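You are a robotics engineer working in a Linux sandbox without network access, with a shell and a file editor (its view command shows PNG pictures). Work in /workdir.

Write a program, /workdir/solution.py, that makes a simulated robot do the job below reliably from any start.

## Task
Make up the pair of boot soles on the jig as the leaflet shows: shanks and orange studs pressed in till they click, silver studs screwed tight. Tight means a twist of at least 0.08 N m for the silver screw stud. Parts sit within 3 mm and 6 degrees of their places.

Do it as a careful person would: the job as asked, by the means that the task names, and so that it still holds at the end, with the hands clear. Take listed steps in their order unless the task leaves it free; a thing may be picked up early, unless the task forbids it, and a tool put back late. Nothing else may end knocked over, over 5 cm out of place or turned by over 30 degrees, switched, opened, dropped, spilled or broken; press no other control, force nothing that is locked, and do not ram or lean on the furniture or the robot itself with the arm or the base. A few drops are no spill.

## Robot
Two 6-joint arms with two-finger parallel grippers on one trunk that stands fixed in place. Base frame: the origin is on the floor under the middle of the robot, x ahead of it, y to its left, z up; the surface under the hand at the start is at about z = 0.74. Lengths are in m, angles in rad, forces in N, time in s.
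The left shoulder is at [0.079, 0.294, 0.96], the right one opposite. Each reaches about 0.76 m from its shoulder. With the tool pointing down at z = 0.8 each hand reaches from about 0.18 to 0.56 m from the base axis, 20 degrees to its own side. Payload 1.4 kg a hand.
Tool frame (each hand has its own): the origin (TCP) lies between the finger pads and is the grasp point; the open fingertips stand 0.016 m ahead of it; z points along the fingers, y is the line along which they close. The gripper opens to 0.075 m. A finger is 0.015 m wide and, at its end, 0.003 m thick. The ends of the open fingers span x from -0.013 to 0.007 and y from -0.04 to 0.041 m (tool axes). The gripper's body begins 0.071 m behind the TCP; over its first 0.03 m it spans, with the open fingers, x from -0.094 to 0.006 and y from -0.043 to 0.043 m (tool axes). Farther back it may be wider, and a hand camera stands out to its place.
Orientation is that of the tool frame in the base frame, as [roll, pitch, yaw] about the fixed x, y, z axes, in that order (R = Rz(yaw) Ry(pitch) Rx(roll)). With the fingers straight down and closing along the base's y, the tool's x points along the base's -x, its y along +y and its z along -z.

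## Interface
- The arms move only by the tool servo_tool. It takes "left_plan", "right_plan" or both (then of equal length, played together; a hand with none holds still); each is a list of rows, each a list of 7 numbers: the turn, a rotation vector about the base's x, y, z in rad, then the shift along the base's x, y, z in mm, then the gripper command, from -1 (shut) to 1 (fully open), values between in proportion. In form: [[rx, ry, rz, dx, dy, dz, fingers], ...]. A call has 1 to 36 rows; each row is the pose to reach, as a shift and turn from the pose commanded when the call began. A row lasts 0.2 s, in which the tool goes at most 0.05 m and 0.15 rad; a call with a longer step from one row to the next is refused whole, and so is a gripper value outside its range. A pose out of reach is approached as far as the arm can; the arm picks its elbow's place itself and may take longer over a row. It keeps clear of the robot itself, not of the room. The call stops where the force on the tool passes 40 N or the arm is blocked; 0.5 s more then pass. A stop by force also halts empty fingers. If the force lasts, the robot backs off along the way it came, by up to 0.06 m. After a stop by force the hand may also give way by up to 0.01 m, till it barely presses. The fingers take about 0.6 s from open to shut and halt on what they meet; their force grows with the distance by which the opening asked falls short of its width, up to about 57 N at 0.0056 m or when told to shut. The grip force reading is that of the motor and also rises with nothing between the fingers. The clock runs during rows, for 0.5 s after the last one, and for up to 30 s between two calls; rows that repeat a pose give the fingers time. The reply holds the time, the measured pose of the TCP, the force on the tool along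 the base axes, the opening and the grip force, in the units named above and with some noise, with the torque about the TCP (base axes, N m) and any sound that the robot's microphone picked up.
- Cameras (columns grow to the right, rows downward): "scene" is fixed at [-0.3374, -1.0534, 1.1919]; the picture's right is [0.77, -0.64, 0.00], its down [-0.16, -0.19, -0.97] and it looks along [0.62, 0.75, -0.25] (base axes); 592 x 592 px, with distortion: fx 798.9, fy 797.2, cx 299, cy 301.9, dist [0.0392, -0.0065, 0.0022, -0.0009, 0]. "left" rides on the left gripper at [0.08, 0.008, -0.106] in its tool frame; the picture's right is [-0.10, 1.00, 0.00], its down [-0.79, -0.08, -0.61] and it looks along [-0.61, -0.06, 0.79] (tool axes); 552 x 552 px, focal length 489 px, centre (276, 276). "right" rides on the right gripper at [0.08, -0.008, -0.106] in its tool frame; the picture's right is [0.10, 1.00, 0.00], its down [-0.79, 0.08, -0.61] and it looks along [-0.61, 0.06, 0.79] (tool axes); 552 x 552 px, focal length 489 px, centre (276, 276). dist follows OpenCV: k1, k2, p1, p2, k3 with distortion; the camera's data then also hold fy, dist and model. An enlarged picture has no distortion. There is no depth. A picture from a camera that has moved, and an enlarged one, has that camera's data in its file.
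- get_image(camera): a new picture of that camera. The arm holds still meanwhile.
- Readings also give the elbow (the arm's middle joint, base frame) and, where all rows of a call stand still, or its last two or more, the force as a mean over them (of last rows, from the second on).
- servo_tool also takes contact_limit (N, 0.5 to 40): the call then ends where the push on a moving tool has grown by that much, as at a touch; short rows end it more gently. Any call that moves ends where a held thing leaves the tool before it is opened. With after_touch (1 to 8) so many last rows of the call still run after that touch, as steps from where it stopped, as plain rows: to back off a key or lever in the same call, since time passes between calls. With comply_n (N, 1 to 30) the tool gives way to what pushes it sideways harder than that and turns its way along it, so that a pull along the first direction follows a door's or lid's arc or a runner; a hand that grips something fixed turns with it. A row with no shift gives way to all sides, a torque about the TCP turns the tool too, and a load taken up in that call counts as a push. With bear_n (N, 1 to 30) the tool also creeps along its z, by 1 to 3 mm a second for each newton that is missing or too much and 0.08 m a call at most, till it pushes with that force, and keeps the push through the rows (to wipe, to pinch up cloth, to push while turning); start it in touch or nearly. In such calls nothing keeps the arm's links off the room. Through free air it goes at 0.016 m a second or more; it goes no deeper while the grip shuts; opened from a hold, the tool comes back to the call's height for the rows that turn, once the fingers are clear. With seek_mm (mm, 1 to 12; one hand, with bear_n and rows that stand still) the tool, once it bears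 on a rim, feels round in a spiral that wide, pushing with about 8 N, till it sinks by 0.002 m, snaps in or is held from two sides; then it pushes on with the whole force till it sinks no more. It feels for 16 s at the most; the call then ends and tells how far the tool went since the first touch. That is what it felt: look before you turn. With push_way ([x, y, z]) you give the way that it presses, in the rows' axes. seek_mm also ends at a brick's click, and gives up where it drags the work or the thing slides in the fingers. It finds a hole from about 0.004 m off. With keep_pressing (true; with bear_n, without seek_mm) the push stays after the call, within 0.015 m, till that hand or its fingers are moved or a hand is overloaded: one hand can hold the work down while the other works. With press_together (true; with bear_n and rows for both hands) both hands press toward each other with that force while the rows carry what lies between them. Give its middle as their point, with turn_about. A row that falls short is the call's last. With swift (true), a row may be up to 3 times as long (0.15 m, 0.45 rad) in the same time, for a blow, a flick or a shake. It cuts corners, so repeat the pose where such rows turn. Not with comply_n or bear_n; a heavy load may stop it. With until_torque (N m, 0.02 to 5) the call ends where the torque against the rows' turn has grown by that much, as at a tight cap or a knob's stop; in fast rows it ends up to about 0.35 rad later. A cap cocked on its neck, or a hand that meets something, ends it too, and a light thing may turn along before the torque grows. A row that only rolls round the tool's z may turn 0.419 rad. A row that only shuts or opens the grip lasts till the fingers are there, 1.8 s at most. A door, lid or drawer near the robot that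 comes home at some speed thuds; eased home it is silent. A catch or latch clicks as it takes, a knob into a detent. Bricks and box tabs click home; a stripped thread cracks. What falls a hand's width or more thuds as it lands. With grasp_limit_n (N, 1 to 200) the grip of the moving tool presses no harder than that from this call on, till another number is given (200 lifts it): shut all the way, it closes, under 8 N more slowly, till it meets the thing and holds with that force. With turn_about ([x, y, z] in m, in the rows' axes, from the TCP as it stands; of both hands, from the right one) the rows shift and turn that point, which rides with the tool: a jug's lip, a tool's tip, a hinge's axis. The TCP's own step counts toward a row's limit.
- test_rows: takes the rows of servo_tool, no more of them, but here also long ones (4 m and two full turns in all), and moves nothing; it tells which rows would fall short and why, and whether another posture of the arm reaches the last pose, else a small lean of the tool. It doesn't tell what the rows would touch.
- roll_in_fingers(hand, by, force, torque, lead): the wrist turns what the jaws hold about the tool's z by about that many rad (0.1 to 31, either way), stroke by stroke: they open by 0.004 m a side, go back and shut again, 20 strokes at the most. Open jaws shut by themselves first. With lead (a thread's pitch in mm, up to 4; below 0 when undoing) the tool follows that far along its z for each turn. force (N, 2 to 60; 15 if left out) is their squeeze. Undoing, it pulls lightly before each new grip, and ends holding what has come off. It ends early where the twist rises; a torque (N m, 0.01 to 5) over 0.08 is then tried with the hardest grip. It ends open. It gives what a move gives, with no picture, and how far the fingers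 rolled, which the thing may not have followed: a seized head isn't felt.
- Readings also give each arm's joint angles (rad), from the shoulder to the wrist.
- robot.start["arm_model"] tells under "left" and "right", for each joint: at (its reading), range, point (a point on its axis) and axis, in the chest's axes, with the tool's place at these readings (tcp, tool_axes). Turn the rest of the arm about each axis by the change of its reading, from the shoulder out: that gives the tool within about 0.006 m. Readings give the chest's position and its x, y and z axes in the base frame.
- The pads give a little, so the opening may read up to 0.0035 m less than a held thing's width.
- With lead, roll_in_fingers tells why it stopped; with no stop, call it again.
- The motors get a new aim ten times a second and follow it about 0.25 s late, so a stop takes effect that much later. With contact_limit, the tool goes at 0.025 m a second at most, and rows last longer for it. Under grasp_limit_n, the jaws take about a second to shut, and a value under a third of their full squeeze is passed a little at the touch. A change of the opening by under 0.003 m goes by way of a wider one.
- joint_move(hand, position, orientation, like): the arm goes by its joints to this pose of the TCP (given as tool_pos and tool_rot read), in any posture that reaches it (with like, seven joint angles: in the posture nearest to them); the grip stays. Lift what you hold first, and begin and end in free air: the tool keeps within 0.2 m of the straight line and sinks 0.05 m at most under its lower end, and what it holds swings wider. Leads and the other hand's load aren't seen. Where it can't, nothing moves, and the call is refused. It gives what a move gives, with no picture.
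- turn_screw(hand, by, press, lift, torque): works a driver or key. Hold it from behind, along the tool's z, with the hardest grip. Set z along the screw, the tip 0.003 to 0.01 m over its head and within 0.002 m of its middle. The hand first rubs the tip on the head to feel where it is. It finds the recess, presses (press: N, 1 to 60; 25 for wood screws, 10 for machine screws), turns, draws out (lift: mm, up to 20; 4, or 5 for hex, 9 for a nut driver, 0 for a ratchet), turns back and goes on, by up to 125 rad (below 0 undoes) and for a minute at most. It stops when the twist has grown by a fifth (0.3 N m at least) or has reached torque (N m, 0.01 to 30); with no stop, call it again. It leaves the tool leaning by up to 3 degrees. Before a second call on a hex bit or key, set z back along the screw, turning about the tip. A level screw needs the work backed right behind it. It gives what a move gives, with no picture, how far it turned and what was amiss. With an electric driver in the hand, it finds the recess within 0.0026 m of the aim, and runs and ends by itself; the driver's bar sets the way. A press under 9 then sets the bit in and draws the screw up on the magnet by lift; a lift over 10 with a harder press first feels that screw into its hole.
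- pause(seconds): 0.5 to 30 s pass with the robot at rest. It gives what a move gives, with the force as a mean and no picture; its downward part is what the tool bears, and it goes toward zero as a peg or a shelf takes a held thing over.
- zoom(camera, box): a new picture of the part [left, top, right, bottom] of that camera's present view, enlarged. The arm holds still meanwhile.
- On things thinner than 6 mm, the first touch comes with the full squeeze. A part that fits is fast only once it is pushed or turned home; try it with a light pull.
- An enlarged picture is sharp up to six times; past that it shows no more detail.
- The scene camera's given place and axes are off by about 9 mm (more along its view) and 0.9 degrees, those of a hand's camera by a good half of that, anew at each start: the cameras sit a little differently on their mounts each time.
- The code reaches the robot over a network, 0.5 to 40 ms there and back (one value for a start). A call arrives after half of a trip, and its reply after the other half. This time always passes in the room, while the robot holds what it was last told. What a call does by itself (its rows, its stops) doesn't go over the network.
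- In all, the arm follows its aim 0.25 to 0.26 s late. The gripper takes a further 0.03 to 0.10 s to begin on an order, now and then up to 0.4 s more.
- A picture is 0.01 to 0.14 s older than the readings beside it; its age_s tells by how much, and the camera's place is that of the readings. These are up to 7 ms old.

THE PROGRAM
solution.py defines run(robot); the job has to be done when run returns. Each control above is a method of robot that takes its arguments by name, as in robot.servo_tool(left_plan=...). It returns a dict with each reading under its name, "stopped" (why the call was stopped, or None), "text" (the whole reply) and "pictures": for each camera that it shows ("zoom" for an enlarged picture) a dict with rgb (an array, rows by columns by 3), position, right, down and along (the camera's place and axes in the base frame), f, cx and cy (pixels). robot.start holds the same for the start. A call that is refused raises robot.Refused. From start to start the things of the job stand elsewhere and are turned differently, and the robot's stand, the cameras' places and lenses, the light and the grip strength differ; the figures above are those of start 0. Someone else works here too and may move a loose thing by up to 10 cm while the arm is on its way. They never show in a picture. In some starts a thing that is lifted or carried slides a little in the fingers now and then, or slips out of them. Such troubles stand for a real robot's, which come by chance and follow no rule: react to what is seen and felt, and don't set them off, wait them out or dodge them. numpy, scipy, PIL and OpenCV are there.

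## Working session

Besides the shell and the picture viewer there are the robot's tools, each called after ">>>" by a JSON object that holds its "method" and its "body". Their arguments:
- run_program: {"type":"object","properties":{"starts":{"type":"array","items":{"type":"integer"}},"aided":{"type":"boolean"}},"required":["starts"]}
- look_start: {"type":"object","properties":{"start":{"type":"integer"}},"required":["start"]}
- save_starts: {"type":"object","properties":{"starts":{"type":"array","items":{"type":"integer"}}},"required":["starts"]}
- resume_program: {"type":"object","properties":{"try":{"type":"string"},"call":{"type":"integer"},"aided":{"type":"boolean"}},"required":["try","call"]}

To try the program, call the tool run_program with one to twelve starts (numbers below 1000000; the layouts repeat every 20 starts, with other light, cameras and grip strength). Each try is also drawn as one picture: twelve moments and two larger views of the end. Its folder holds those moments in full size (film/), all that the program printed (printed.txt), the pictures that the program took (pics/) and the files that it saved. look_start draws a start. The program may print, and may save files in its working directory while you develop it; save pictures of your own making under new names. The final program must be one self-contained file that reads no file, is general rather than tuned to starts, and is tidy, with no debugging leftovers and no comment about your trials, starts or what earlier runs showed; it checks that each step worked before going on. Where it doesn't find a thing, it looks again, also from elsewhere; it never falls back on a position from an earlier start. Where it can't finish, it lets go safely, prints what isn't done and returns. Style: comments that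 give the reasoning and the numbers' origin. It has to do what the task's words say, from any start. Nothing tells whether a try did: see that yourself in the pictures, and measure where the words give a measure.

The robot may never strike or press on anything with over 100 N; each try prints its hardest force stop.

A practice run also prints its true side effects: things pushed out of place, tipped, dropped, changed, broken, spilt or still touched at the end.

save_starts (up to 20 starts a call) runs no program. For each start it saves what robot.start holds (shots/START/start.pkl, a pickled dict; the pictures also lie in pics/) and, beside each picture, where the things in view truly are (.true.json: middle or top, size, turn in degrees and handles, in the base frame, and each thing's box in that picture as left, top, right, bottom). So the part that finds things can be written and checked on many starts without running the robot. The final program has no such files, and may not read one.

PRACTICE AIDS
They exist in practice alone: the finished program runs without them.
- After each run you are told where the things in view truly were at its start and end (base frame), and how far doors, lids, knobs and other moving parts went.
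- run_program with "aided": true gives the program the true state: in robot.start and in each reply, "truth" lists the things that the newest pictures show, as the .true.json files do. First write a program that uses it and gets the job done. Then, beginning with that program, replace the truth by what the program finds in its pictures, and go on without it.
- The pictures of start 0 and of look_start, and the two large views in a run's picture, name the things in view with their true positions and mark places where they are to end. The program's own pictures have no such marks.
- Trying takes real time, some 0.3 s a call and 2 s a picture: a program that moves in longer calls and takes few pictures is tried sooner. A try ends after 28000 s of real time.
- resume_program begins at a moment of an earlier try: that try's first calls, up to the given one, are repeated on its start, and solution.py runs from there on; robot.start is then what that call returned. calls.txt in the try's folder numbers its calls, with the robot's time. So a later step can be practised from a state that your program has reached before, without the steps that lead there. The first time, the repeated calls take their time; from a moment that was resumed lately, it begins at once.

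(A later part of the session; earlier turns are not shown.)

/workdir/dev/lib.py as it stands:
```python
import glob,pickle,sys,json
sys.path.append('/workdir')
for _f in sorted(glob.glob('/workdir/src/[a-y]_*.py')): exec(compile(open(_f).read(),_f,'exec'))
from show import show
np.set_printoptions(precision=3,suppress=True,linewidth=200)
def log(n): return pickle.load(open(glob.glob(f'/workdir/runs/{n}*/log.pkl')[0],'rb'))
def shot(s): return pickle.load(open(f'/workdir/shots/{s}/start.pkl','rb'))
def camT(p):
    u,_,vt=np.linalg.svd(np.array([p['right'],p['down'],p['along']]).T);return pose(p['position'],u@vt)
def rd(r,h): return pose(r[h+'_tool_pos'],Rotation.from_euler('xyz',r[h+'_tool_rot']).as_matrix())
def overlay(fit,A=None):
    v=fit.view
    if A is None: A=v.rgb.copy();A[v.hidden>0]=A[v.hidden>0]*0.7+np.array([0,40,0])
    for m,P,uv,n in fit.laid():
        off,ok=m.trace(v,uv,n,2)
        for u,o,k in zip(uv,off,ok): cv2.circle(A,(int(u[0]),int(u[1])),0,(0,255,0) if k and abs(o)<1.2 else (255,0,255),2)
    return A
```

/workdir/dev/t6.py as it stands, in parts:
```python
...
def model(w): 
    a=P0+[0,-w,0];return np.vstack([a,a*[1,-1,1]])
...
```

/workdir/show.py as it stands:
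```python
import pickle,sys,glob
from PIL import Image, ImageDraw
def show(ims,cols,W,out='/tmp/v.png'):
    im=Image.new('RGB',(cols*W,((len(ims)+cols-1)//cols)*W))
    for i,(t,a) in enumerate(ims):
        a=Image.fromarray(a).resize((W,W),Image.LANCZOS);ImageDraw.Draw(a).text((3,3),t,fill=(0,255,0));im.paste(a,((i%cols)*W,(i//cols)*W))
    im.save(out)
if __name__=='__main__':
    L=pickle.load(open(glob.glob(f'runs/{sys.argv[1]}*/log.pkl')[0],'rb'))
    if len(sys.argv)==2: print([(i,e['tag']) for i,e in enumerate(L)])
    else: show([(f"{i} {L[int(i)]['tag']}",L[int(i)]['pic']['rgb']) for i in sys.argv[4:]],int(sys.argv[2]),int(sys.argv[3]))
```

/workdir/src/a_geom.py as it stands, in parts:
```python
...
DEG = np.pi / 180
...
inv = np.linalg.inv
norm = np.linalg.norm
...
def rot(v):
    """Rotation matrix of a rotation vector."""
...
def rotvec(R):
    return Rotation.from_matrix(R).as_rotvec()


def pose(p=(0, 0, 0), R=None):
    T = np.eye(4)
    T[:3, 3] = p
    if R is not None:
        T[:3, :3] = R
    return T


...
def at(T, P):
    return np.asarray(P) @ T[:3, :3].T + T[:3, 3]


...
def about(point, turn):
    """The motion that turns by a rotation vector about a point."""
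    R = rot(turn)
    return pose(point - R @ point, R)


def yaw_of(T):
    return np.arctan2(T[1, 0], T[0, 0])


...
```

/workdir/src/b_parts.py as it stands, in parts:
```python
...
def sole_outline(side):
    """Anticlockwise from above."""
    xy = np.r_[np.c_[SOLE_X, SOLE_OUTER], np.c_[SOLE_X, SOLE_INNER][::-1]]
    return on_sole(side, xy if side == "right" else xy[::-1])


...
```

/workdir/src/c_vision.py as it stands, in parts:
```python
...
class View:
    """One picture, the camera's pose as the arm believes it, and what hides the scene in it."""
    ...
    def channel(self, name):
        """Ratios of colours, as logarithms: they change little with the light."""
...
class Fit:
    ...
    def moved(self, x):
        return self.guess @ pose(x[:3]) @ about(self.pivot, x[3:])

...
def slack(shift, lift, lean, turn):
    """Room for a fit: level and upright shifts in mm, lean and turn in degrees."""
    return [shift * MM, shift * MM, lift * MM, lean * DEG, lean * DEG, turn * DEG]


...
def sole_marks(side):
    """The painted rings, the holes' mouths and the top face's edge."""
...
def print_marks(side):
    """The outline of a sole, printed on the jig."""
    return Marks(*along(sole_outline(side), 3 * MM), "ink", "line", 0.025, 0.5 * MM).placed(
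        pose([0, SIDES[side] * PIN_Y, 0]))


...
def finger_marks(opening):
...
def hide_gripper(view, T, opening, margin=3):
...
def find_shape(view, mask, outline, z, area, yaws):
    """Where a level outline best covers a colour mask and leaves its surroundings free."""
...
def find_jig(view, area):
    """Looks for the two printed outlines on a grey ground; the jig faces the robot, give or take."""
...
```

```bash
cd /workdir; for r in 003 004 005 006 007 008; do ls runs/${r}*/log.pkl >/dev/null 2>&1 && (echo $r; python3 show.py $r); done; ls runs/002_start0 runs/002_start0/pics pics
```

```text
006
[(0, 'g1'), (1, 'g0.5'), (2, 'g0'), (3, 'g-0.5'), (4, 'g-1'), (5, 'v0'), (6, 'v1'), (7, 'v2'), (8, 'v3'), (9, 'v4'), (10, 'v5'), (11, 'v6'), (12, 'v7'), (13, 'v8'), (14, 'v9'), (15, 'v10'), (16, 'v11'), (17, 'v12'), (18, 'v13'), (19, 'g1'), (20, 'g0.5'), (21, 'g0'), (22, 'g-0.5'), (23, 'g-1'), (24, 'v0'), (25, 'v1'), (26, 'v2'), (27, 'v3'), (28, 'v4'), (29, 'v5'), (30, 'v6'), (31, 'v7'), (32, 'v8'), (33, 'v9'), (34, 'v10'), (35, 'v11'), (36, 'v12'), (37, 'v13')]
007
[(0, 'v0'), (1, 'v0a'), (2, 'v0b'), (3, 'v1'), (4, 'v1a'), (5, 'v1b'), (6, 'v2'), (7, 'v2a'), (8, 'v2b'), (9, 'v2c'), (10, 'v2d'), (11, 'v3'), (12, 'v3a'), (13, 'v3b'), (14, 'v4'), (15, 'v4a'), (16, 'v4b'), (17, 'v4c'), (18, 'v4d'), (19, 'v5'), (20, 'v5a'), (21, 'v5b'), (22, 'v5c'), (23, 'v5d'), (24, 'v6'), (25, 'v6a'), (26, 'v6b'), (27, 's'), (28, 's1'), (29, 's2'), (30, 's'), (31, 's1'), (32, 's2'), (33, 's'), (34, 's1'), (35, 's2'), (36, 'v0'), (37, 'v0a'), (38, 'v0b'), (39, 'v1'), (40, 'v1a'), (41, 'v1b'), (42, 'v2'), (43, 'v2a'), (44, 'v2b'), (45, 'v2c'), (46, 'v2d'), (47, 'v3'), (48, 'v3a'), (49, 'v3b'), (50, 'v4'), (51, 'v4a'), (52, 'v4b'), (53, 'v4c'), (54, 'v4d'), (55, 'v5'), (56, 'v5a'), (57, 'v5b'),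 (58, 'v5c'), (59, 'v5d'), (60, 'v6'), (61, 'v6a'), (62, 'v6b')]
008
[(0, 'side'), (1, 'sidez'), (2, 'front'), (3, 'frontz'), (4, 'side'), (5, 'sidez'), (6, 'g1'), (7, 'g1z'), (8, 'g0'), (9, 'g0z'), (10, 'g-0.6'), (11, 'g-0.6z'), (12, 'g-0.6zz'), (13, 'g-1'), (14, 'g-1z'), (15, 'g-1zz')]
pics:

runs/002_start0:
calls.txt
film
film.png
pics
printed.txt
solution.py

runs/002_start0/pics:
000_left.json
000_left.png
000_right.json
000_right.png
000_scene.json
000_scene.png
001_zoom.json
001_zoom.png
002_zoom.json
002_zoom.png
003_zoom.json
003_zoom.png
004_zoom.json
004_zoom.png
005_zoom.json
005_zoom.png
006_zoom.json
006_zoom.png
007_zoom.json
007_zoom.png
```

```bash
cd /workdir; python3 show.py 007 4 400 0 3 6 11 14 19 24 36 39 42 47 50; cp /tmp/v.png /tmp/v1.png; python3 show.py 007 4 400 1 2 4 5 7 8 9 10 12 13 15 16; cp /tmp/v.png /tmp/v2.png
```

```text
(no output)
```

View /tmp/v1.png

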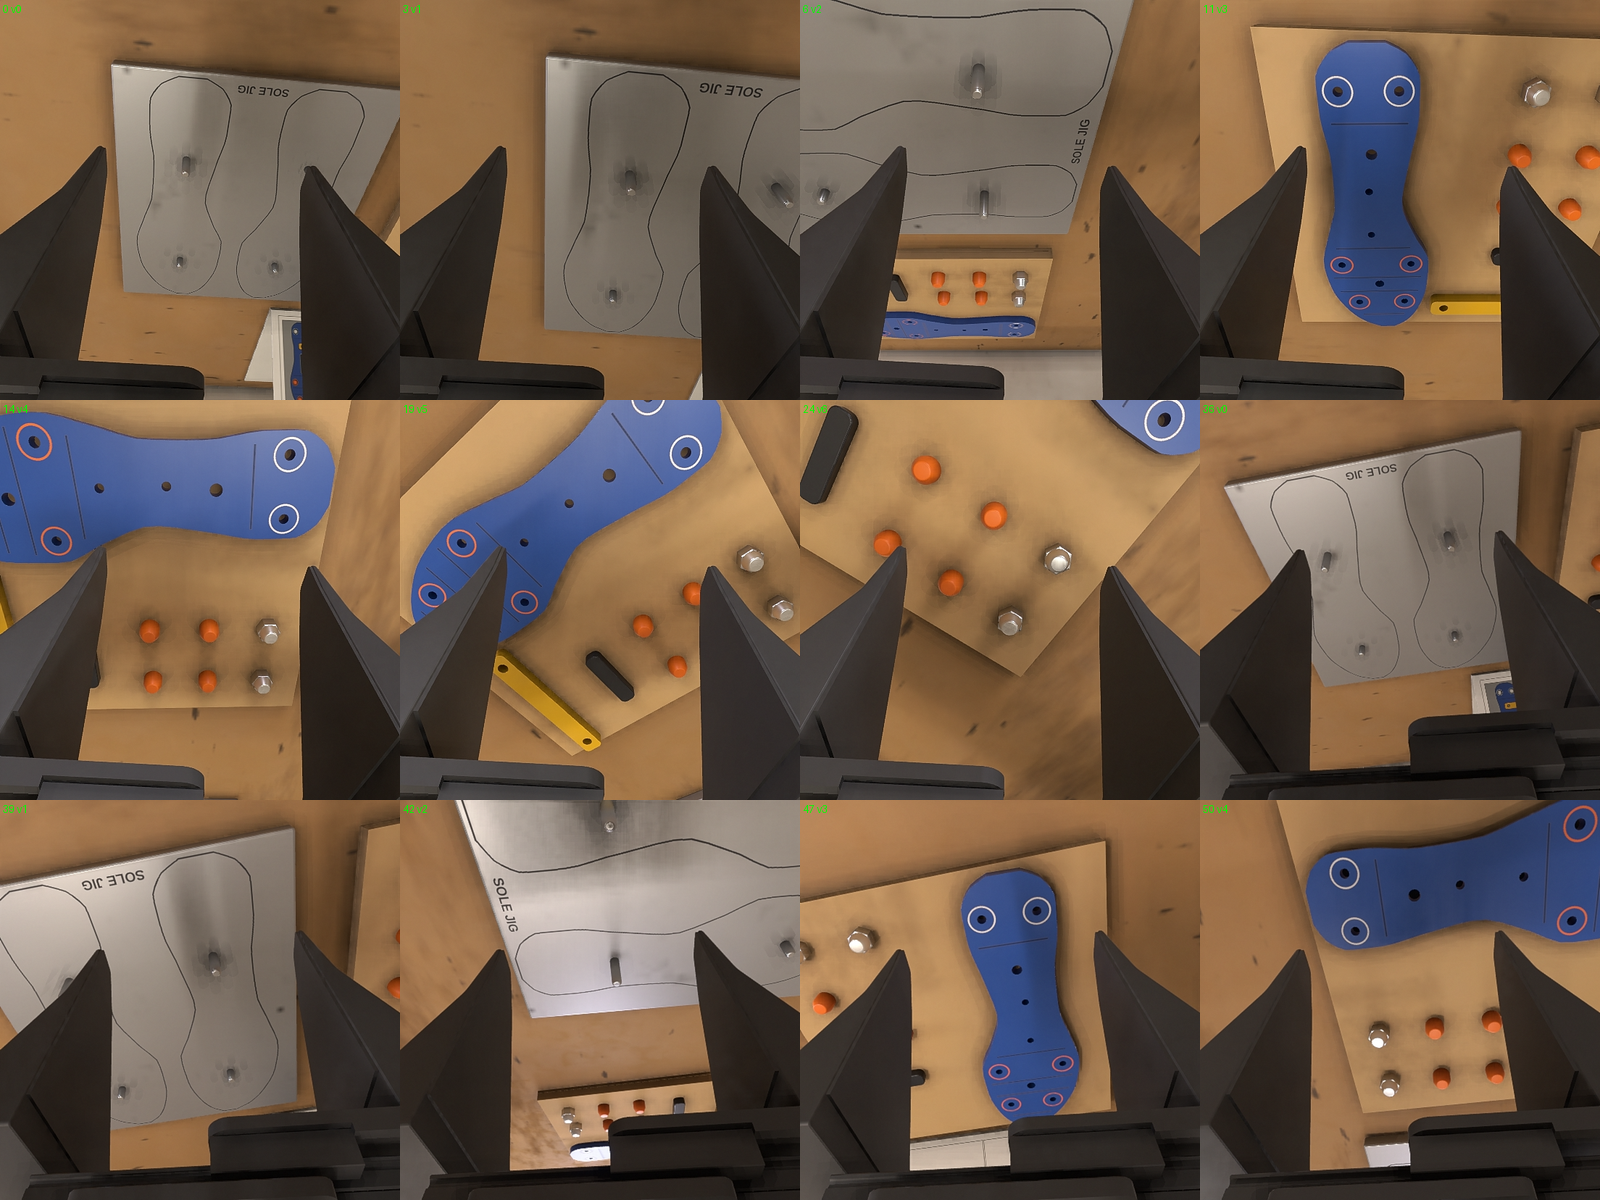

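View /tmp/v2.png

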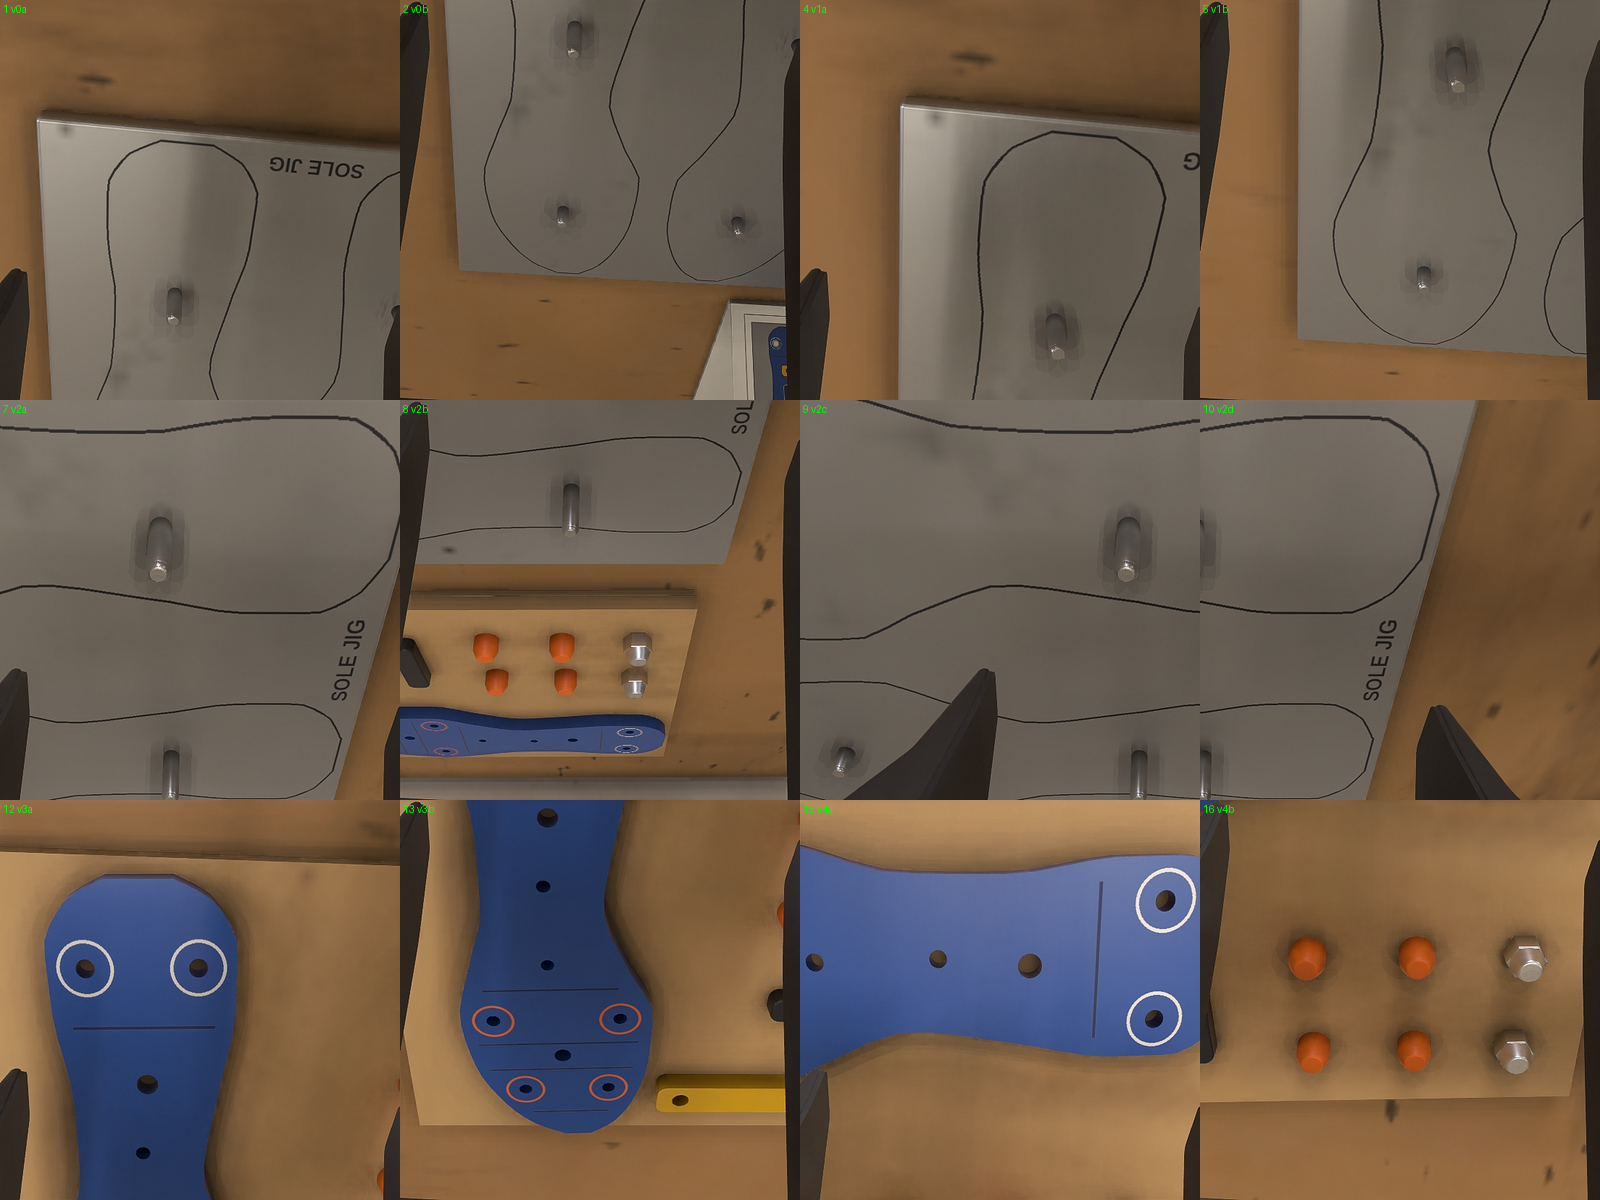

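```bash
cd /workdir; cat dev/t11.py; cat dev/e2.py | head -60; python3 - <<'E'
exec(open('dev/lib.py').read())
L=log('006')
print(L[5]['r'].keys()); print(L[5]['r']); print(L[5]['extra'].keys())
E
python3 show.py 006 7 230 5 6 7 8 9 10 11 12 13 14 15 16 17 18 24 25 26 27 28 29 30 31 32 33 34 35 36 37
```

```text
from lib import *
import time
X0=pickle.load(open('finger2.pkl','rb'))[1];ims=[]
for s in range(20):
    d=shot(s)
    for k,h in enumerate(('left','right')):
        t0=time.time();p=d['pictures'][h];T=rd(d,h);v=View(p,camT(p));fm=finger_marks(0.075)
        f=Fit(v,lambda v,T:[fm],T,[.006,.005,.008,.006,.006,.006],pivot=[0.08,0,-0.106],search=48)
        X=inv(f.T)@v.camera;Xn=inv(T)@v.camera;e=(inv(Xn)@X)[:3,3]*1e3
        v=View(p,T@X);hide_gripper(v,T,0.075)
        c=find_jig(v,((0.35,0.7),(-0.15,0.15)));pm=[print_marks(q) for q in SIDES]
        g=max((Fit(v,lambda v,T:pm,J,slack(15,12,4,4),pivot=[.05,0,0],search=28) for J in c),key=lambda f:f.count)
        print(s,h,round(f.share,2),e.round(1),(X0[2*s+k][:3]*1e3).round(1),'jig',round(g.share,2),g.count,g.T[:3,3],np.degrees(rotvec(g.T[:3,:3])).round(1),round(time.time()-t0,1))
        if (s,k) in((0,0),(6,0),(17,1),(19,1),(9,1),(10,0)): ims.append((str(s),overlay(g)))
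show(ims,3,500)
def run(robot):
    A={h:Arm(robot,h) for h in('left','right')}
    A['left'].go(tool([0.33,0.33,0.98],0,0))
    Q=[[0,0,276,276],[276,0,552,276],[138,138,414,414],[138,276,414,552]]
    for h,sg in (('right',-1),('left',1)):
        a=A[h]
        yb=0.3 if sg>0 else -0.37
        views=[([0.42,sg*0.03,0.92],0,0),([0.45,sg*0.06,0.87],0,-3),([0.5,sg*0.05,0.86],-sg*85,15),
               ([0.45,yb+sg*0.06,0.88],0,-5),([0.51,yb+sg*0.06,0.88],-sg*90,-10),([0.51,yb+sg*0.06,0.88],sg*90,-10),([0.47,yb-sg*0.06,0.85],0,0)]
        for i,(p,hd,t) in enumerate(views):
            T=tool(p,hd,t)
            a.go(T,hold=4)
            a.pic(f'v{i}')
            a.pic(f'v{i}a',[126,0,426,300]);a.pic(f'v{i}b',[126,200,426,500])
            if i in(2,4,5): a.pic(f'v{i}c',[0,0,300,300]);a.pic(f'v{i}d',[252,0,552,300])
        if sg<0:
            a.go(tool([0.50,-0.275,0.80],0,30),hold=4);a.pic('s');a.pic('s1',[176,100,376,300]);a.pic('s2',[176,250,376,450])
            a.go(tool([0.47,-0.275,0.80],0,45),hold=4);a.pic('s');a.pic('s1',[176,50,376,250]);a.pic('s2',[176,200,376,400])
            a.go(tool([0.47,-0.275,0.85],0,45))
            a.go(tool([0.50,-0.05,0.85],0,45))
            a.go(tool([0.50,-0.05,0.80],0,45),hold=4);a.pic('s');a.pic('s1',[176,50,376,250]);a.pic('s2',[176,200,376,400])
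            a.go(tool([0.50,-0.05,0.85],0,45))
        a.go(tool([0.33,sg*0.33,0.98],0,0))
    save()
dict_keys(['stopped', 'time_s', 'left_tool_pos', 'left_tool_rot', 'left_ft_force', 'left_ft_torque', 'left_grip_width', 'left_gripper_force', 'left_joint angles', 'left_elbow', 'right_tool_pos', 'right_tool_rot', 'right_ft_force', 'right_ft_torque', 'right_grip_width', 'right_gripper_force', 'right_joint angles', 'right_elbow', "right joints allow a turn about the tool's z of", 'chest position', 'chest axes', 'truth'])
{'stopped': None, 'time_s': 10.7, 'left_tool_pos': [0.3314, 0.3295, 0.9795], 'left_tool_rot': [-3.14, 0.002, -3.138], 'left_ft_force': [-1.4, -1.5, -0.8], 'left_ft_torque': [0.01, -0.05, -0.01], 'left_grip_width': 0.0749, 'left_gripper_force': 0.1, 'left_joint angles': [-0.094, 0.168, 0.0, 1.644, 1.328, 1.569, -0.091], 'left_elbow': [0.1252, 0.3067, 1.2203], 'right_tool_pos': [0.422, -0.0302, 0.9224], 'right_tool_rot': [3.131, 0.011, -3.138], 'right_ft_force': [1.7, 1.3, 1.5], 'right_ft_torque': [0.02, -0.01, -0.01], 'right_grip_width': 0.0748, 'right_gripper_force': 0.1, 'right_joint angles': [0.586, 0.967, 0.0, 0.632, 1.529, 1.567, 0.583], 'right_elbow': [0.2578, -0.1691, 1.1117], "right joints allow a turn about the tool's z of": [1.396, 0.0], 'chest position': [0.0001, 0.0, 0.96], 'chest axes': [[1.0, 0.0, 0.0], [0.0, 1.0, 0.0], [0.0, 0.0, 1.0]], 'truth': [{'name': 'left boot sole', 'centre': [0.556, 0.37, 0.757], 'size': [0.088, 0.254, 0.009], 'yaw': -86.0, 'tilt': 0, 'foot_top_z': [0.753, 0.762]}, {'name': 'right boot sole', 'centre': [0.567, -0.428, 0.757], 'size': [0.088, 0.254, 0.009], 'yaw': -88.0, 'tilt': 0, 'foot_top_z': [0.753, 0.762]}, {'name': 'yellow clamp bar', 'centre': [0.667, -0.31, 0.758], 'size': [0.132, 0.018, 0.01], 'yaw': -90.0, 'tilt':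 0, 'foot_top_z': [0.753, 0.763]}, {'name': 'black shank', 'centre': [0.61, 0.247, 0.754], 'size': [0.014, 0.056, 0.016], 'yaw': 6.0, 'tilt': 0, 'foot_top_z': [0.746, 0.762]}, {'name': 'orange stud', 'centre': [0.519, 0.212, 0.756], 'size': [0.015, 0.015, 0.02], 'yaw': -84.0, 'tilt': 0, 'foot_top_z': [0.746, 0.766]}, {'name': 'orange stud', 'centre': [0.513, 0.262, 0.756], 'size': [0.015, 0.015, 0.02], 'yaw': -84.0, 'tilt': 0, 'foot_top_z': [0.746, 0.766]}, {'name': 'orange stud', 'centre': [0.563, 0.217, 0.756], 'size': [0.015, 0.015, 0.02], 'yaw': -84.0, 'tilt': 0, 'foot_top_z': [0.746, 0.766]}, {'name': 'orange stud', 'centre': [0.558, 0.267, 0.756], 'size': [0.015, 0.015, 0.02], 'yaw': -84.0, 'tilt': 0, 'foot_top_z': [0.746, 0.766]}, {'name': 'silver screw stud', 'centre': [0.474, 0.207, 0.757], 'size': [0.015, 0.017, 0.023], 'yaw': -84.0, 'tilt': 0, 'foot_top_z': [0.746, 0.769]}, {'name': 'silver screw stud', 'centre': [0.468, 0.257, 0.757], 'size': [0.015, 0.017, 0.023], 'yaw': -84.0, 'tilt': 0, 'foot_top_z': [0.746, 0.769]}, {'name': 'black shank', 'centre': [0.607, -0.3, 0.754], 'size': [0.014, 0.056, 0.016], 'yaw': 0.0, 'tilt': 0, 'foot_top_z': [0.746, 0.762]}, {'name': 'orange stud', 'centre': [0.512, -0.275, 0.756], 'size': [0.015, 0.015, 0.02], 'yaw': -90.0, 'tilt': 0, 'foot_top_z': [0.746, 0.766]}, {'name': 'orange stud', 'centre': [0.512, -0.325, 0.756], 'size': [0.015, 0.015, 0.02], 'yaw': -90.0, 'tilt': 0, 'foot_top_z': [0.746, 0.766]}, {'name': 'orange stud', 'centre': [0.557, -0.275, 0.756], 'size': [0.015, 0.015, 0.02], 'yaw': -90.0, 'tilt': 0, 'foot_top_z': [0.746, 0.766]}, {'name': 'orange stud', 'centre': [0.557, -0.325, 0.756], 'size': [0.015, 0.015, 0.02], 'yaw': -90.0, 'tilt': 0, 'foot_top_z': [0.746, 0.766]}, {'name': 'silver screw stud', 'centre':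 [0.467, -0.275, 0.757], 'size': [0.015, 0.017, 0.023], 'yaw': -90.0, 'tilt': 0, 'foot_top_z': [0.746, 0.769]}]}
dict_keys(['stopped', 'text', 'taken', 'truth'])
```

View /tmp/v.png

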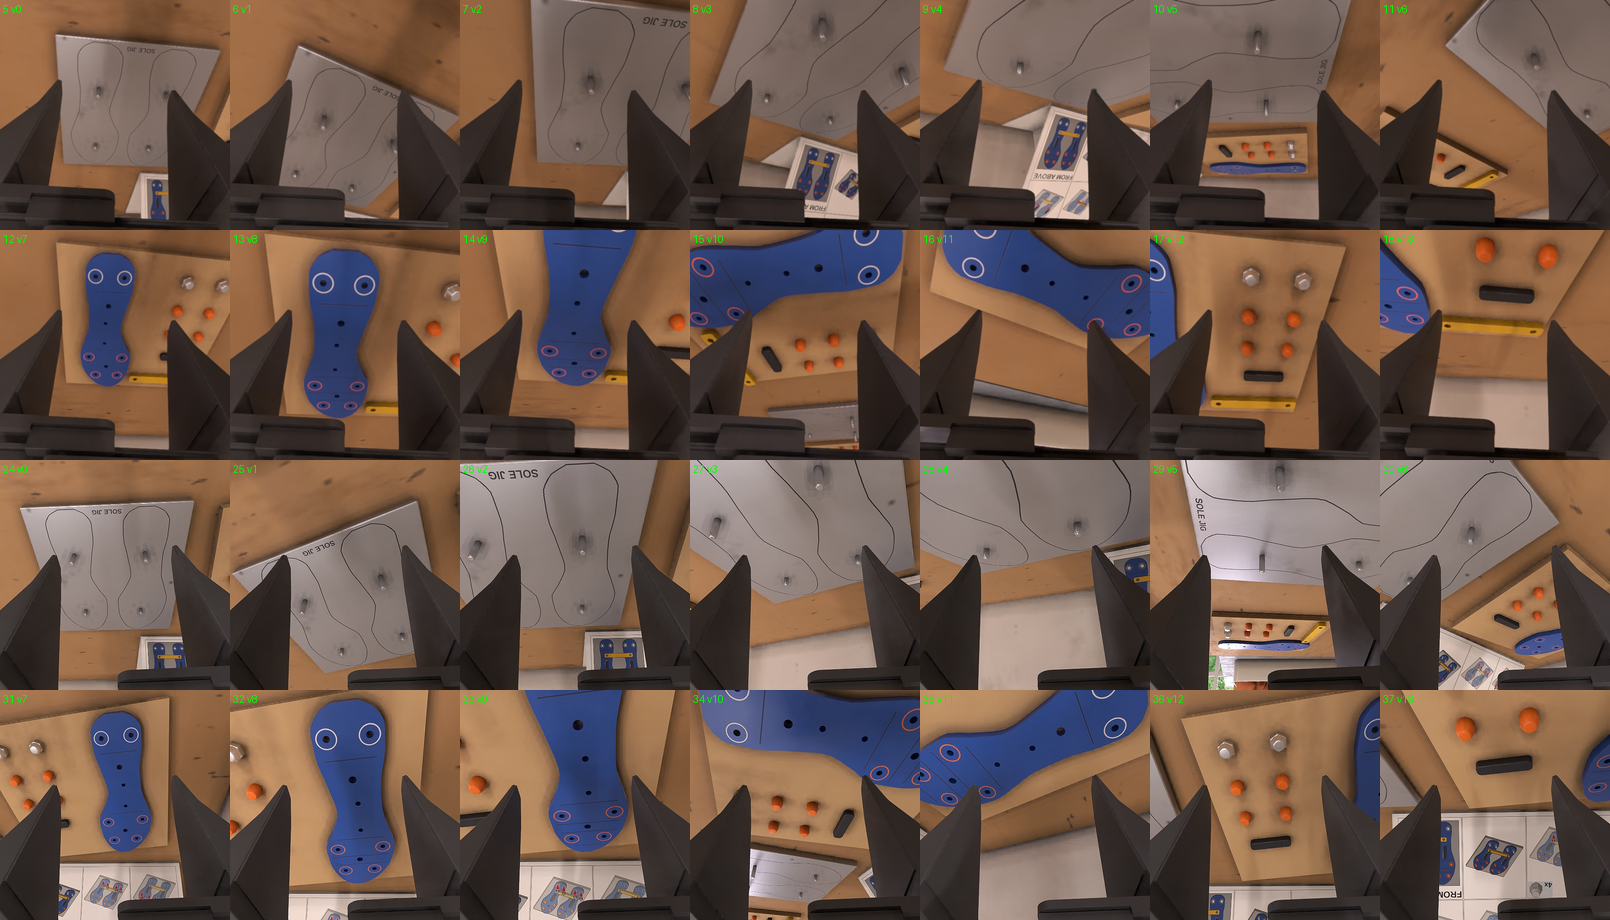

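```bash
cd /workdir; cat > src/d_joints.py <<'E'
# ---------------------------------------------------------------- the arms

class Joints:
    """One arm's kinematics, from the model that the robot gives."""

    USED = [0, 1, 3, 4, 5, 6]       # the third of the seven joints is a dummy
    # Straighter than this the elbow gains under 10 mm of reach, and the robot's own solver balks.
    STRAIGHTEST = 0.6

    def __init__(self, model, chest):
        self.home = np.array(model["at"])[self.USED]
        self.low, self.high = (np.array(model["range"])[self.USED] + [0.04, -0.04]).T
        self.low[2] = self.STRAIGHTEST
        self.points = at(chest, model["point"])[self.USED]
        axes = np.array(model["axis"])[self.USED] @ chest[:3, :3].T
        self.axes = axes / norm(axes, axis=1)[:, None]
        self.tool = chest @ pose(model["tcp"], squared(np.array(model["tool_axes"]).T))

    def forward(self, q):
        """The tool's pose, and how it shifts and turns with each joint."""
        T, axes, points = np.eye(4), [], []
        for axis, point, angle in zip(self.axes, self.points, q - self.home):
            axes.append(T[:3, :3] @ axis)
            points.append(at(T, point))
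            T = T @ about(point, axis * angle)
        T = T @ self.tool
        return T, np.vstack([np.cross(axes, T[:3, 3] - points).T, np.transpose(axes)])

    def place(self, q):
        return self.forward(q)[0]

    def solve(self, T, q, limits=True):
        """Joint angles for a pose, starting from q. Out of reach, the lean gives way before the place."""
        weight = np.array([1, 1, 1, 0.1, 0.1, 0.1])
        low, high = (self.low, self.high) if limits else (-np.inf, np.inf)
        for _ in range(40):
            now, J = self.forward(q)
            e, J = weight * gap(now, T), weight[:, None] * J
            step = np.linalg.solve(J.T @ J + 1e-6 * np.eye(6), J.T @ e)
            free = ~((q <= low) & (step < 0) | (q >= high) & (step > 0))
            step = np.linalg.solve((J * free).T @ (J * free) + 1e-6 * np.eye(6), (J * free).T @ e)
            q = np.clip(q + step * min(1, 0.3 / max(abs(step).max(), 1e-9)), low, high)
            if abs(step).max() < 1e-4:
                break
        return q


E
python3 - <<'E'
import re
s=open('/workdir/src/a_geom.py').read()
s=s.replace('''def pose(p=(0, 0, 0), R=None):''','''def squared(R):
    """The rotation nearest to a matrix of rounded numbers."""
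    u, _, vt = np.linalg.svd(R)
    return u @ vt


def pose(p=(0, 0, 0), R=None):''')
s=s.replace('''def yaw_of(T):''','''def gap(A, B):
    """The shift and the turn, in base axes, that lead from pose A to pose B."""
    return np.r_[B[:3, 3] - A[:3, 3], rotvec(B[:3, :3] @ A[:3, :3].T)]


def nudged(T, step):
    return pose(T[:3, 3] + step[:3], rot(step[3:]) @ T[:3, :3])


def yaw_of(T):''')
open('/workdir/src/a_geom.py','w').write(s)
E
cat > dev/t12.py <<'E'
from lib import *
import time
out={}
for run,s in(('006',8),('007',0)):
  L=log(run);d=shot(s)
  for h in('right','left'):
    chest=pose(d['chest position'],squared(np.array(d['chest axes']).T));K=Joints(d['arm_model'][h],chest)
    E=[e for e in L if e['h']==h and e['pic']['f']<500]
    Xn=inv(rd(d,h))@camT(d['pictures'][h]);fm=finger_marks(0.075);Xs=[]
    for e in E:
        if e['r'][h+'_grip_width']<0.074: continue
        v=View(e['pic'],Xn);f=Fit(v,lambda v,T:[fm],np.eye(4),[.006,.005,.008,.006,.006,.006],pivot=[0.08,0,-0.106],search=48)
        Xs.append(f.x)
    Xs=np.array(Xs);print(run,h,np.median(Xs,0)*1e3,Xs.std(0)*1e3)
    X=inv(f.moved(np.median(Xs,0)))@Xn
    S=[]
    for e in E:
        if e['tag'][0]=='g':continue
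        T=camT(e['pic'])@inv(Xn);q=K.solve(T,np.array(e['r'][h+'_joint angles'])[K.USED],False)
        v=View(e['pic'],T@X);hide_gripper(v,T,0.075);t0=time.time()
        if abs(T[1,3])<0.15:
            pm=[print_marks(k) for k in SIDES];name='jig'
            g=max((Fit(v,lambda v,T:pm,J,slack(15,12,4,4),pivot=[.05,0,0],search=28) for J in find_jig(v,((0.35,0.7),(-0.15,0.15)))),key=lambda f:f.count)
        else:
            name='sole';sc,G=find_shape(v,v.channel('blue')>0.35,sole_outline(h),BOARD_Z+SOLE_THICK,((0.3,0.7),tuple(sorted(SIDES[h]*np.array([0.1,0.6])))),np.arange(-40,41,4)*DEG)
            g=Fit(v,sole_marks(h),G,slack(15,12,4,4),pivot=[.05,0,0],search=28)
        print(e['tag'],name,round(g.share,2),g.count,g.T[:3,3],np.degrees(rotvec(g.T[:3,:3])).round(1),(g.doubt*1e3).round(1),round(time.time()-t0,1),(q-np.array(e['r'][h+'_joint angles'])[K.USED]).round(3))
        S.append((e['tag'],name,q,inv(v.camera)@g.T,g.share,g.count,g.doubt))
    out[run,h]=(X,S)
pickle.dump(out,open('sight.pkl','wb'))
E
cd dev; python3 t12.py
```

```text
006 right [ 4.267  0.717  0.604  2.509 -0.953  1.582] [0.059 0.134 0.102 0.606 0.587 0.717]
v0 jig 0.96 341 [0.511 0.009 0.751] [-2.1 -0.1 -0.4] [0.2 0.1 0.2 2.4 1.6 0.8] 0.3 [ 0.    -0.001 -0.    -0.001  0.001  0.   ]
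v1 jig 1.0 194 [0.512 0.009 0.751] [-2.1 -0.3 -0.7] [0.2 0.1 0.3 3.8 2.9 1.4] 0.3 [ 0.001 -0.002  0.002 -0.002 -0.     0.001]
v2 jig 0.97 276 [0.513 0.012 0.75 ] [-1.9 -0.1 -0.9] [0.2 0.1 0.2 2.5 1.4 0.7] 0.3 [-0.     0.    -0.     0.001 -0.     0.   ]
v3 jig 0.93 248 [0.513 0.013 0.75 ] [-1.5  0.1 -1.3] [0.3 0.1 0.2 2.1 1.8 1.4] 0.3 [ 0.    -0.004  0.007 -0.003 -0.001  0.002]
v4 jig 0.91 184 [0.513 0.017 0.75 ] [-0.9  0.3 -1.7] [0.2 0.2 0.2 1.3 2.  2.1] 0.3 [ 0.    -0.005  0.011 -0.005 -0.002  0.001]
v5 jig 0.99 244 [0.51  0.012 0.75 ] [-1.6  0.3 -0.9] [0.1 0.3 0.3 1.9 1.9 2. ] 0.3 [-0.001 -0.005  0.007 -0.001 -0.004  0.   ]
v6 jig 0.97 119 [0.512 0.012 0.749] [-2.3 -1.4 -0.2] [0.2 0.1 0.8 9.9 3.7 1.6] 0.3 [ 0.001  0.001 -0.003  0.003  0.001  0.001]
v7 sole 0.98 548 [ 0.503 -0.436  0.76 ] [-2.2  2.2  1.4] [0.2 0.1 0.4 4.1 2.2 0.7] 0.2 [ 0.001 -0.001  0.001 -0.001  0.    -0.   ]
v8 sole 0.96 398 [ 0.507 -0.431  0.762] [-2.3  1.9  1.6] [0.1 0.1 0.2 3.4 1.7 0.7] 0.2 [ 0.    -0.002  0.003 -0.001  0.     0.001]
v9 sole 0.9 384 [ 0.508 -0.428  0.761] [-2.   1.8  1.2] [0.2 0.  0.2 2.5 1.4 0.7] 0.2 [-0.001 -0.002  0.004 -0.001 -0.    -0.   ]
v10 sole 0.96 386 [ 0.507 -0.432  0.762] [-2.   1.6  1.6] [0.1 0.1 0.1 2.4 1.7 1.1] 0.2 [-0.001 -0.002  0.005  0.001 -0.002 -0.001]
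v11 sole 0.91 331 [ 0.509 -0.431  0.761] [-2.1  1.9  1. ] [0.1 0.1 0.1 3.1 1.9 1.2] 0.2 [ 0.001  0.    -0.002  0.     0.003  0.001]
v12 sole 0.9 81 [ 0.505 -0.43   0.768] [-3.   3.1  1.3] [ 1.3  1.   1.6 30.  15.   6.7] 0.2 [ 0.    -0.001  0.002 -0.001  0.001  0.002]
v13 sole 0.95 176 [ 0.504 -0.425  0.766] [-1.6  1.5  0.3] [1.  0.4 0.9 5.5 3.9 2.8] 0.2 [-0.    -0.003  0.005 -0.003 -0.001 -0.   ]
006 left [ 4.226  0.057 -8.725 -2.149 -0.012  2.631] [0.059 0.059 0.072 0.236 0.45  0.343]
v0 jig 0.99 355 [0.508 0.007 0.753] [-0.8  0.  -2.8] [0.1 0.1 0.2 2.2 1.4 0.8] 0.3 [-0.     0.     0.    -0.001 -0.001  0.   ]
v1 jig 1.0 213 [0.508 0.009 0.755] [-0.9 -0.1 -2.6] [0.2 0.1 0.3 3.4 2.6 1.1] 0.3 [ 0.     0.001 -0.001  0.001  0.    -0.001]
v2 jig 0.99 301 [0.507 0.011 0.753] [-0.3 -0.2 -2.8] [0.1 0.  0.1 1.9 1.1 0.6] 0.3 [-0.001  0.001  0.002  0.     0.001 -0.001]
v3 jig 0.99 266 [0.512 0.015 0.753] [-0.1 -0.6 -2.6] [0.2 0.1 0.1 1.5 1.5 1.1] 0.3 [ 0.     0.002  0.    -0.     0.     0.   ]
v4 jig 0.97 190 [0.513 0.017 0.752] [ 0.6 -1.1 -2.4] [0.2 0.1 0.1 1.1 1.5 1.5] 0.3 [-0.001  0.001  0.001 -0.001  0.002 -0.   ]
v5 jig 0.99 202 [0.513 0.01  0.754] [-1.  -1.1 -2.8] [0.1 0.2 0.3 2.1 2.1 2.1] 0.3 [-0.    -0.     0.    -0.001 -0.001 -0.   ]
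v6 jig 0.99 171 [0.505 0.008 0.754] [-0.9  0.6 -2.7] [0.1 0.1 0.5 5.1 2.5 1.3] 0.3 [ 0.002  0.004 -0.006  0.005  0.     0.001]
v7 sole 0.99 554 [0.499 0.364 0.762] [ 0.  -0.1  1.6] [0.2 0.  0.3 3.8 2.  0.6] 0.2 [ 0.001 -0.    -0.     0.001  0.     0.   ]
v8 sole 0.97 523 [0.499 0.365 0.762] [ 0.  -0.2  1.5] [0.1 0.  0.1 2.6 1.2 0.5] 0.2 [-0.     0.001  0.002 -0.001  0.001  0.001]
v9 sole 0.96 398 [0.5   0.368 0.761] [ 0.5 -0.4  1.4] [0.2 0.  0.2 2.3 1.3 0.6] 0.2 [-0.     0.001 -0.001  0.    -0.     0.   ]
v10 sole 1.0 350 [0.505 0.366 0.762] [-0.1 -1.   1.5] [0.1 0.1 0.1 2.5 1.7 1. ] 0.2 [-0.002  0.    -0.001  0.    -0.001 -0.   ]
v11 sole 1.0 425 [0.498 0.366 0.762] [0.4 0.3 1.7] [0.1 0.1 0.1 2.2 1.4 0.9] 0.2 [ 0.001  0.004 -0.005  0.005  0.002  0.001]
v12 sole 0.52 57 [0.506 0.36  0.761] [-0.5 -0.7 -1.8] [ 1.2  0.9  1.6 37.9 19.3  9.3] 0.2 [ 0.001 -0.001  0.001 -0.001  0.001  0.001]
v13 sole 0.55 80 [0.508 0.351 0.757] [ 1.1 -2.2  9.5] [ 2.3  0.6  1.9 17.6  8.1  5.3] 0.2 [ 0.001  0.001 -0.     0.001  0.002 -0.   ]
007 right [ 5.643  2.431 -7.956 -3.015  0.88   4.839] [0.046 0.039 0.08  0.309 0.316 0.166]
v0 jig 0.99 350 [0.51  0.021 0.754] [ 0.3 -1.   0.7] [0.1 0.1 0.2 2.3 1.5 0.8] 0.3 [-0.     0.002 -0.006  0.002 -0.001 -0.   ]
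v1 jig 1.0 255 [0.51  0.018 0.754] [ 0.3 -0.9  0.4] [0.2 0.1 0.2 3.4 2.2 0.8] 0.2 [-0.001  0.001 -0.001  0.001 -0.001 -0.   ]
v2 jig 0.99 248 [0.514 0.018 0.755] [ 0.6 -1.4  0.3] [0.1 0.2 0.3 2.1 1.9 1.5] 0.2 [ 0.     0.005 -0.009  0.006 -0.001 -0.   ]
v3 sole 1.0 555 [ 0.494 -0.446  0.762] [-1.1 -0.3  6.2] [0.1 0.  0.2 3.2 1.6 0.5] 0.2 [ 0.001  0.002 -0.004  0.002 -0.001  0.001]
v4 sole 1.0 406 [ 0.5   -0.444  0.764] [-1.  -0.9  6.4] [0.1 0.  0.1 4.  2.5 0.7] 0.2 [ 0.003  0.003 -0.004  0.004 -0.001  0.001]
v5 sole 1.0 400 [ 0.497 -0.447  0.763] [-0.9 -0.5  6.2] [0.1 0.  0.2 4.5 2.4 0.6] 0.2 [ 0.001  0.006 -0.014  0.009 -0.001  0.001]
v6 sole 0.19 10 [ 0.485 -0.438  0.761] [ 0.1 -1.2 18.7] [ 3.7  1.4 10.9 69.4 66.9 21.7] 0.1 [0.003 0.001 0.    0.002 0.002 0.003]
s sole 0.02 2 [ 0.65  -0.34   0.754] [-1.   0.7 37.1] [12.2  6.5  8.9 68.1 64.4 62.8] 0.1 [0.004 0.    0.001 0.003 0.002 0.004]
s sole 0.03 6 [ 0.637 -0.377  0.746] [-1.5  2.5 29.4] [11.   4.5  6.9 57.7 43.8 55.7] 0.2 [ 0.006 -0.     0.002  0.001  0.004  0.003]
s jig 0.99 173 [0.508 0.02  0.758] [ 0.6 -1.2 -0.2] [0.3 0.1 0.3 2.  1.9 1.1] 0.2 [ 0.003 -0.    -0.003  0.006  0.003  0.005]
007 left [ 5.342  0.191  0.378  2.66   7.571 -2.283] [0.025 0.053 0.053 0.385 0.276 0.27 ]
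v0 jig 0.99 358 [0.503 0.009 0.752] [-3.1  1.9  3.8] [0.1 0.1 0.2 2.2 1.5 0.8] 0.3 [-0.002 -0.002  0.004 -0.002  0.     0.   ]
v1 jig 1.0 242 [0.508 0.012 0.754] [-3.2  1.4  4.2] [0.1 0.1 0.2 3.2 2.8 0.8] 0.2 [-0.001 -0.     0.004 -0.002 -0.001  0.001]
v2 jig 1.0 206 [0.507 0.012 0.755] [-3.1  2.1  3.6] [0.1 0.2 0.3 2.4 2.4 1.9] 0.2 [ 0.001  0.005 -0.007  0.004 -0.001  0.002]
v3 sole 0.97 385 [0.515 0.366 0.761] [-2.   0.3  2.7] [0.2 0.1 0.3 4.4 2.5 0.8] 0.2 [-0.001  0.001  0.002 -0.001 -0.     0.001]
v4 sole 0.98 371 [0.516 0.364 0.758] [-2.4 -0.6  2.2] [0.1 0.1 0.1 5.  3.6 0.9] 0.2 [ 0.     0.    -0.001  0.001  0.     0.001]
v5 sole 0.98 400 [0.514 0.364 0.759] [-2.1 -0.1  2.7] [0.1 0.1 0.2 5.6 2.8 0.7] 0.2 [ 0.001  0.005 -0.005  0.003 -0.001  0.001]
v6 sole 0.1 6 [0.496 0.339 0.76 ] [  0.1   0.  -37.8] [ 4.4  3.7 11.5 69.7 69.1 39.1] 0.1 [ 0.001  0.002 -0.001  0.001  0.     0.003]
```

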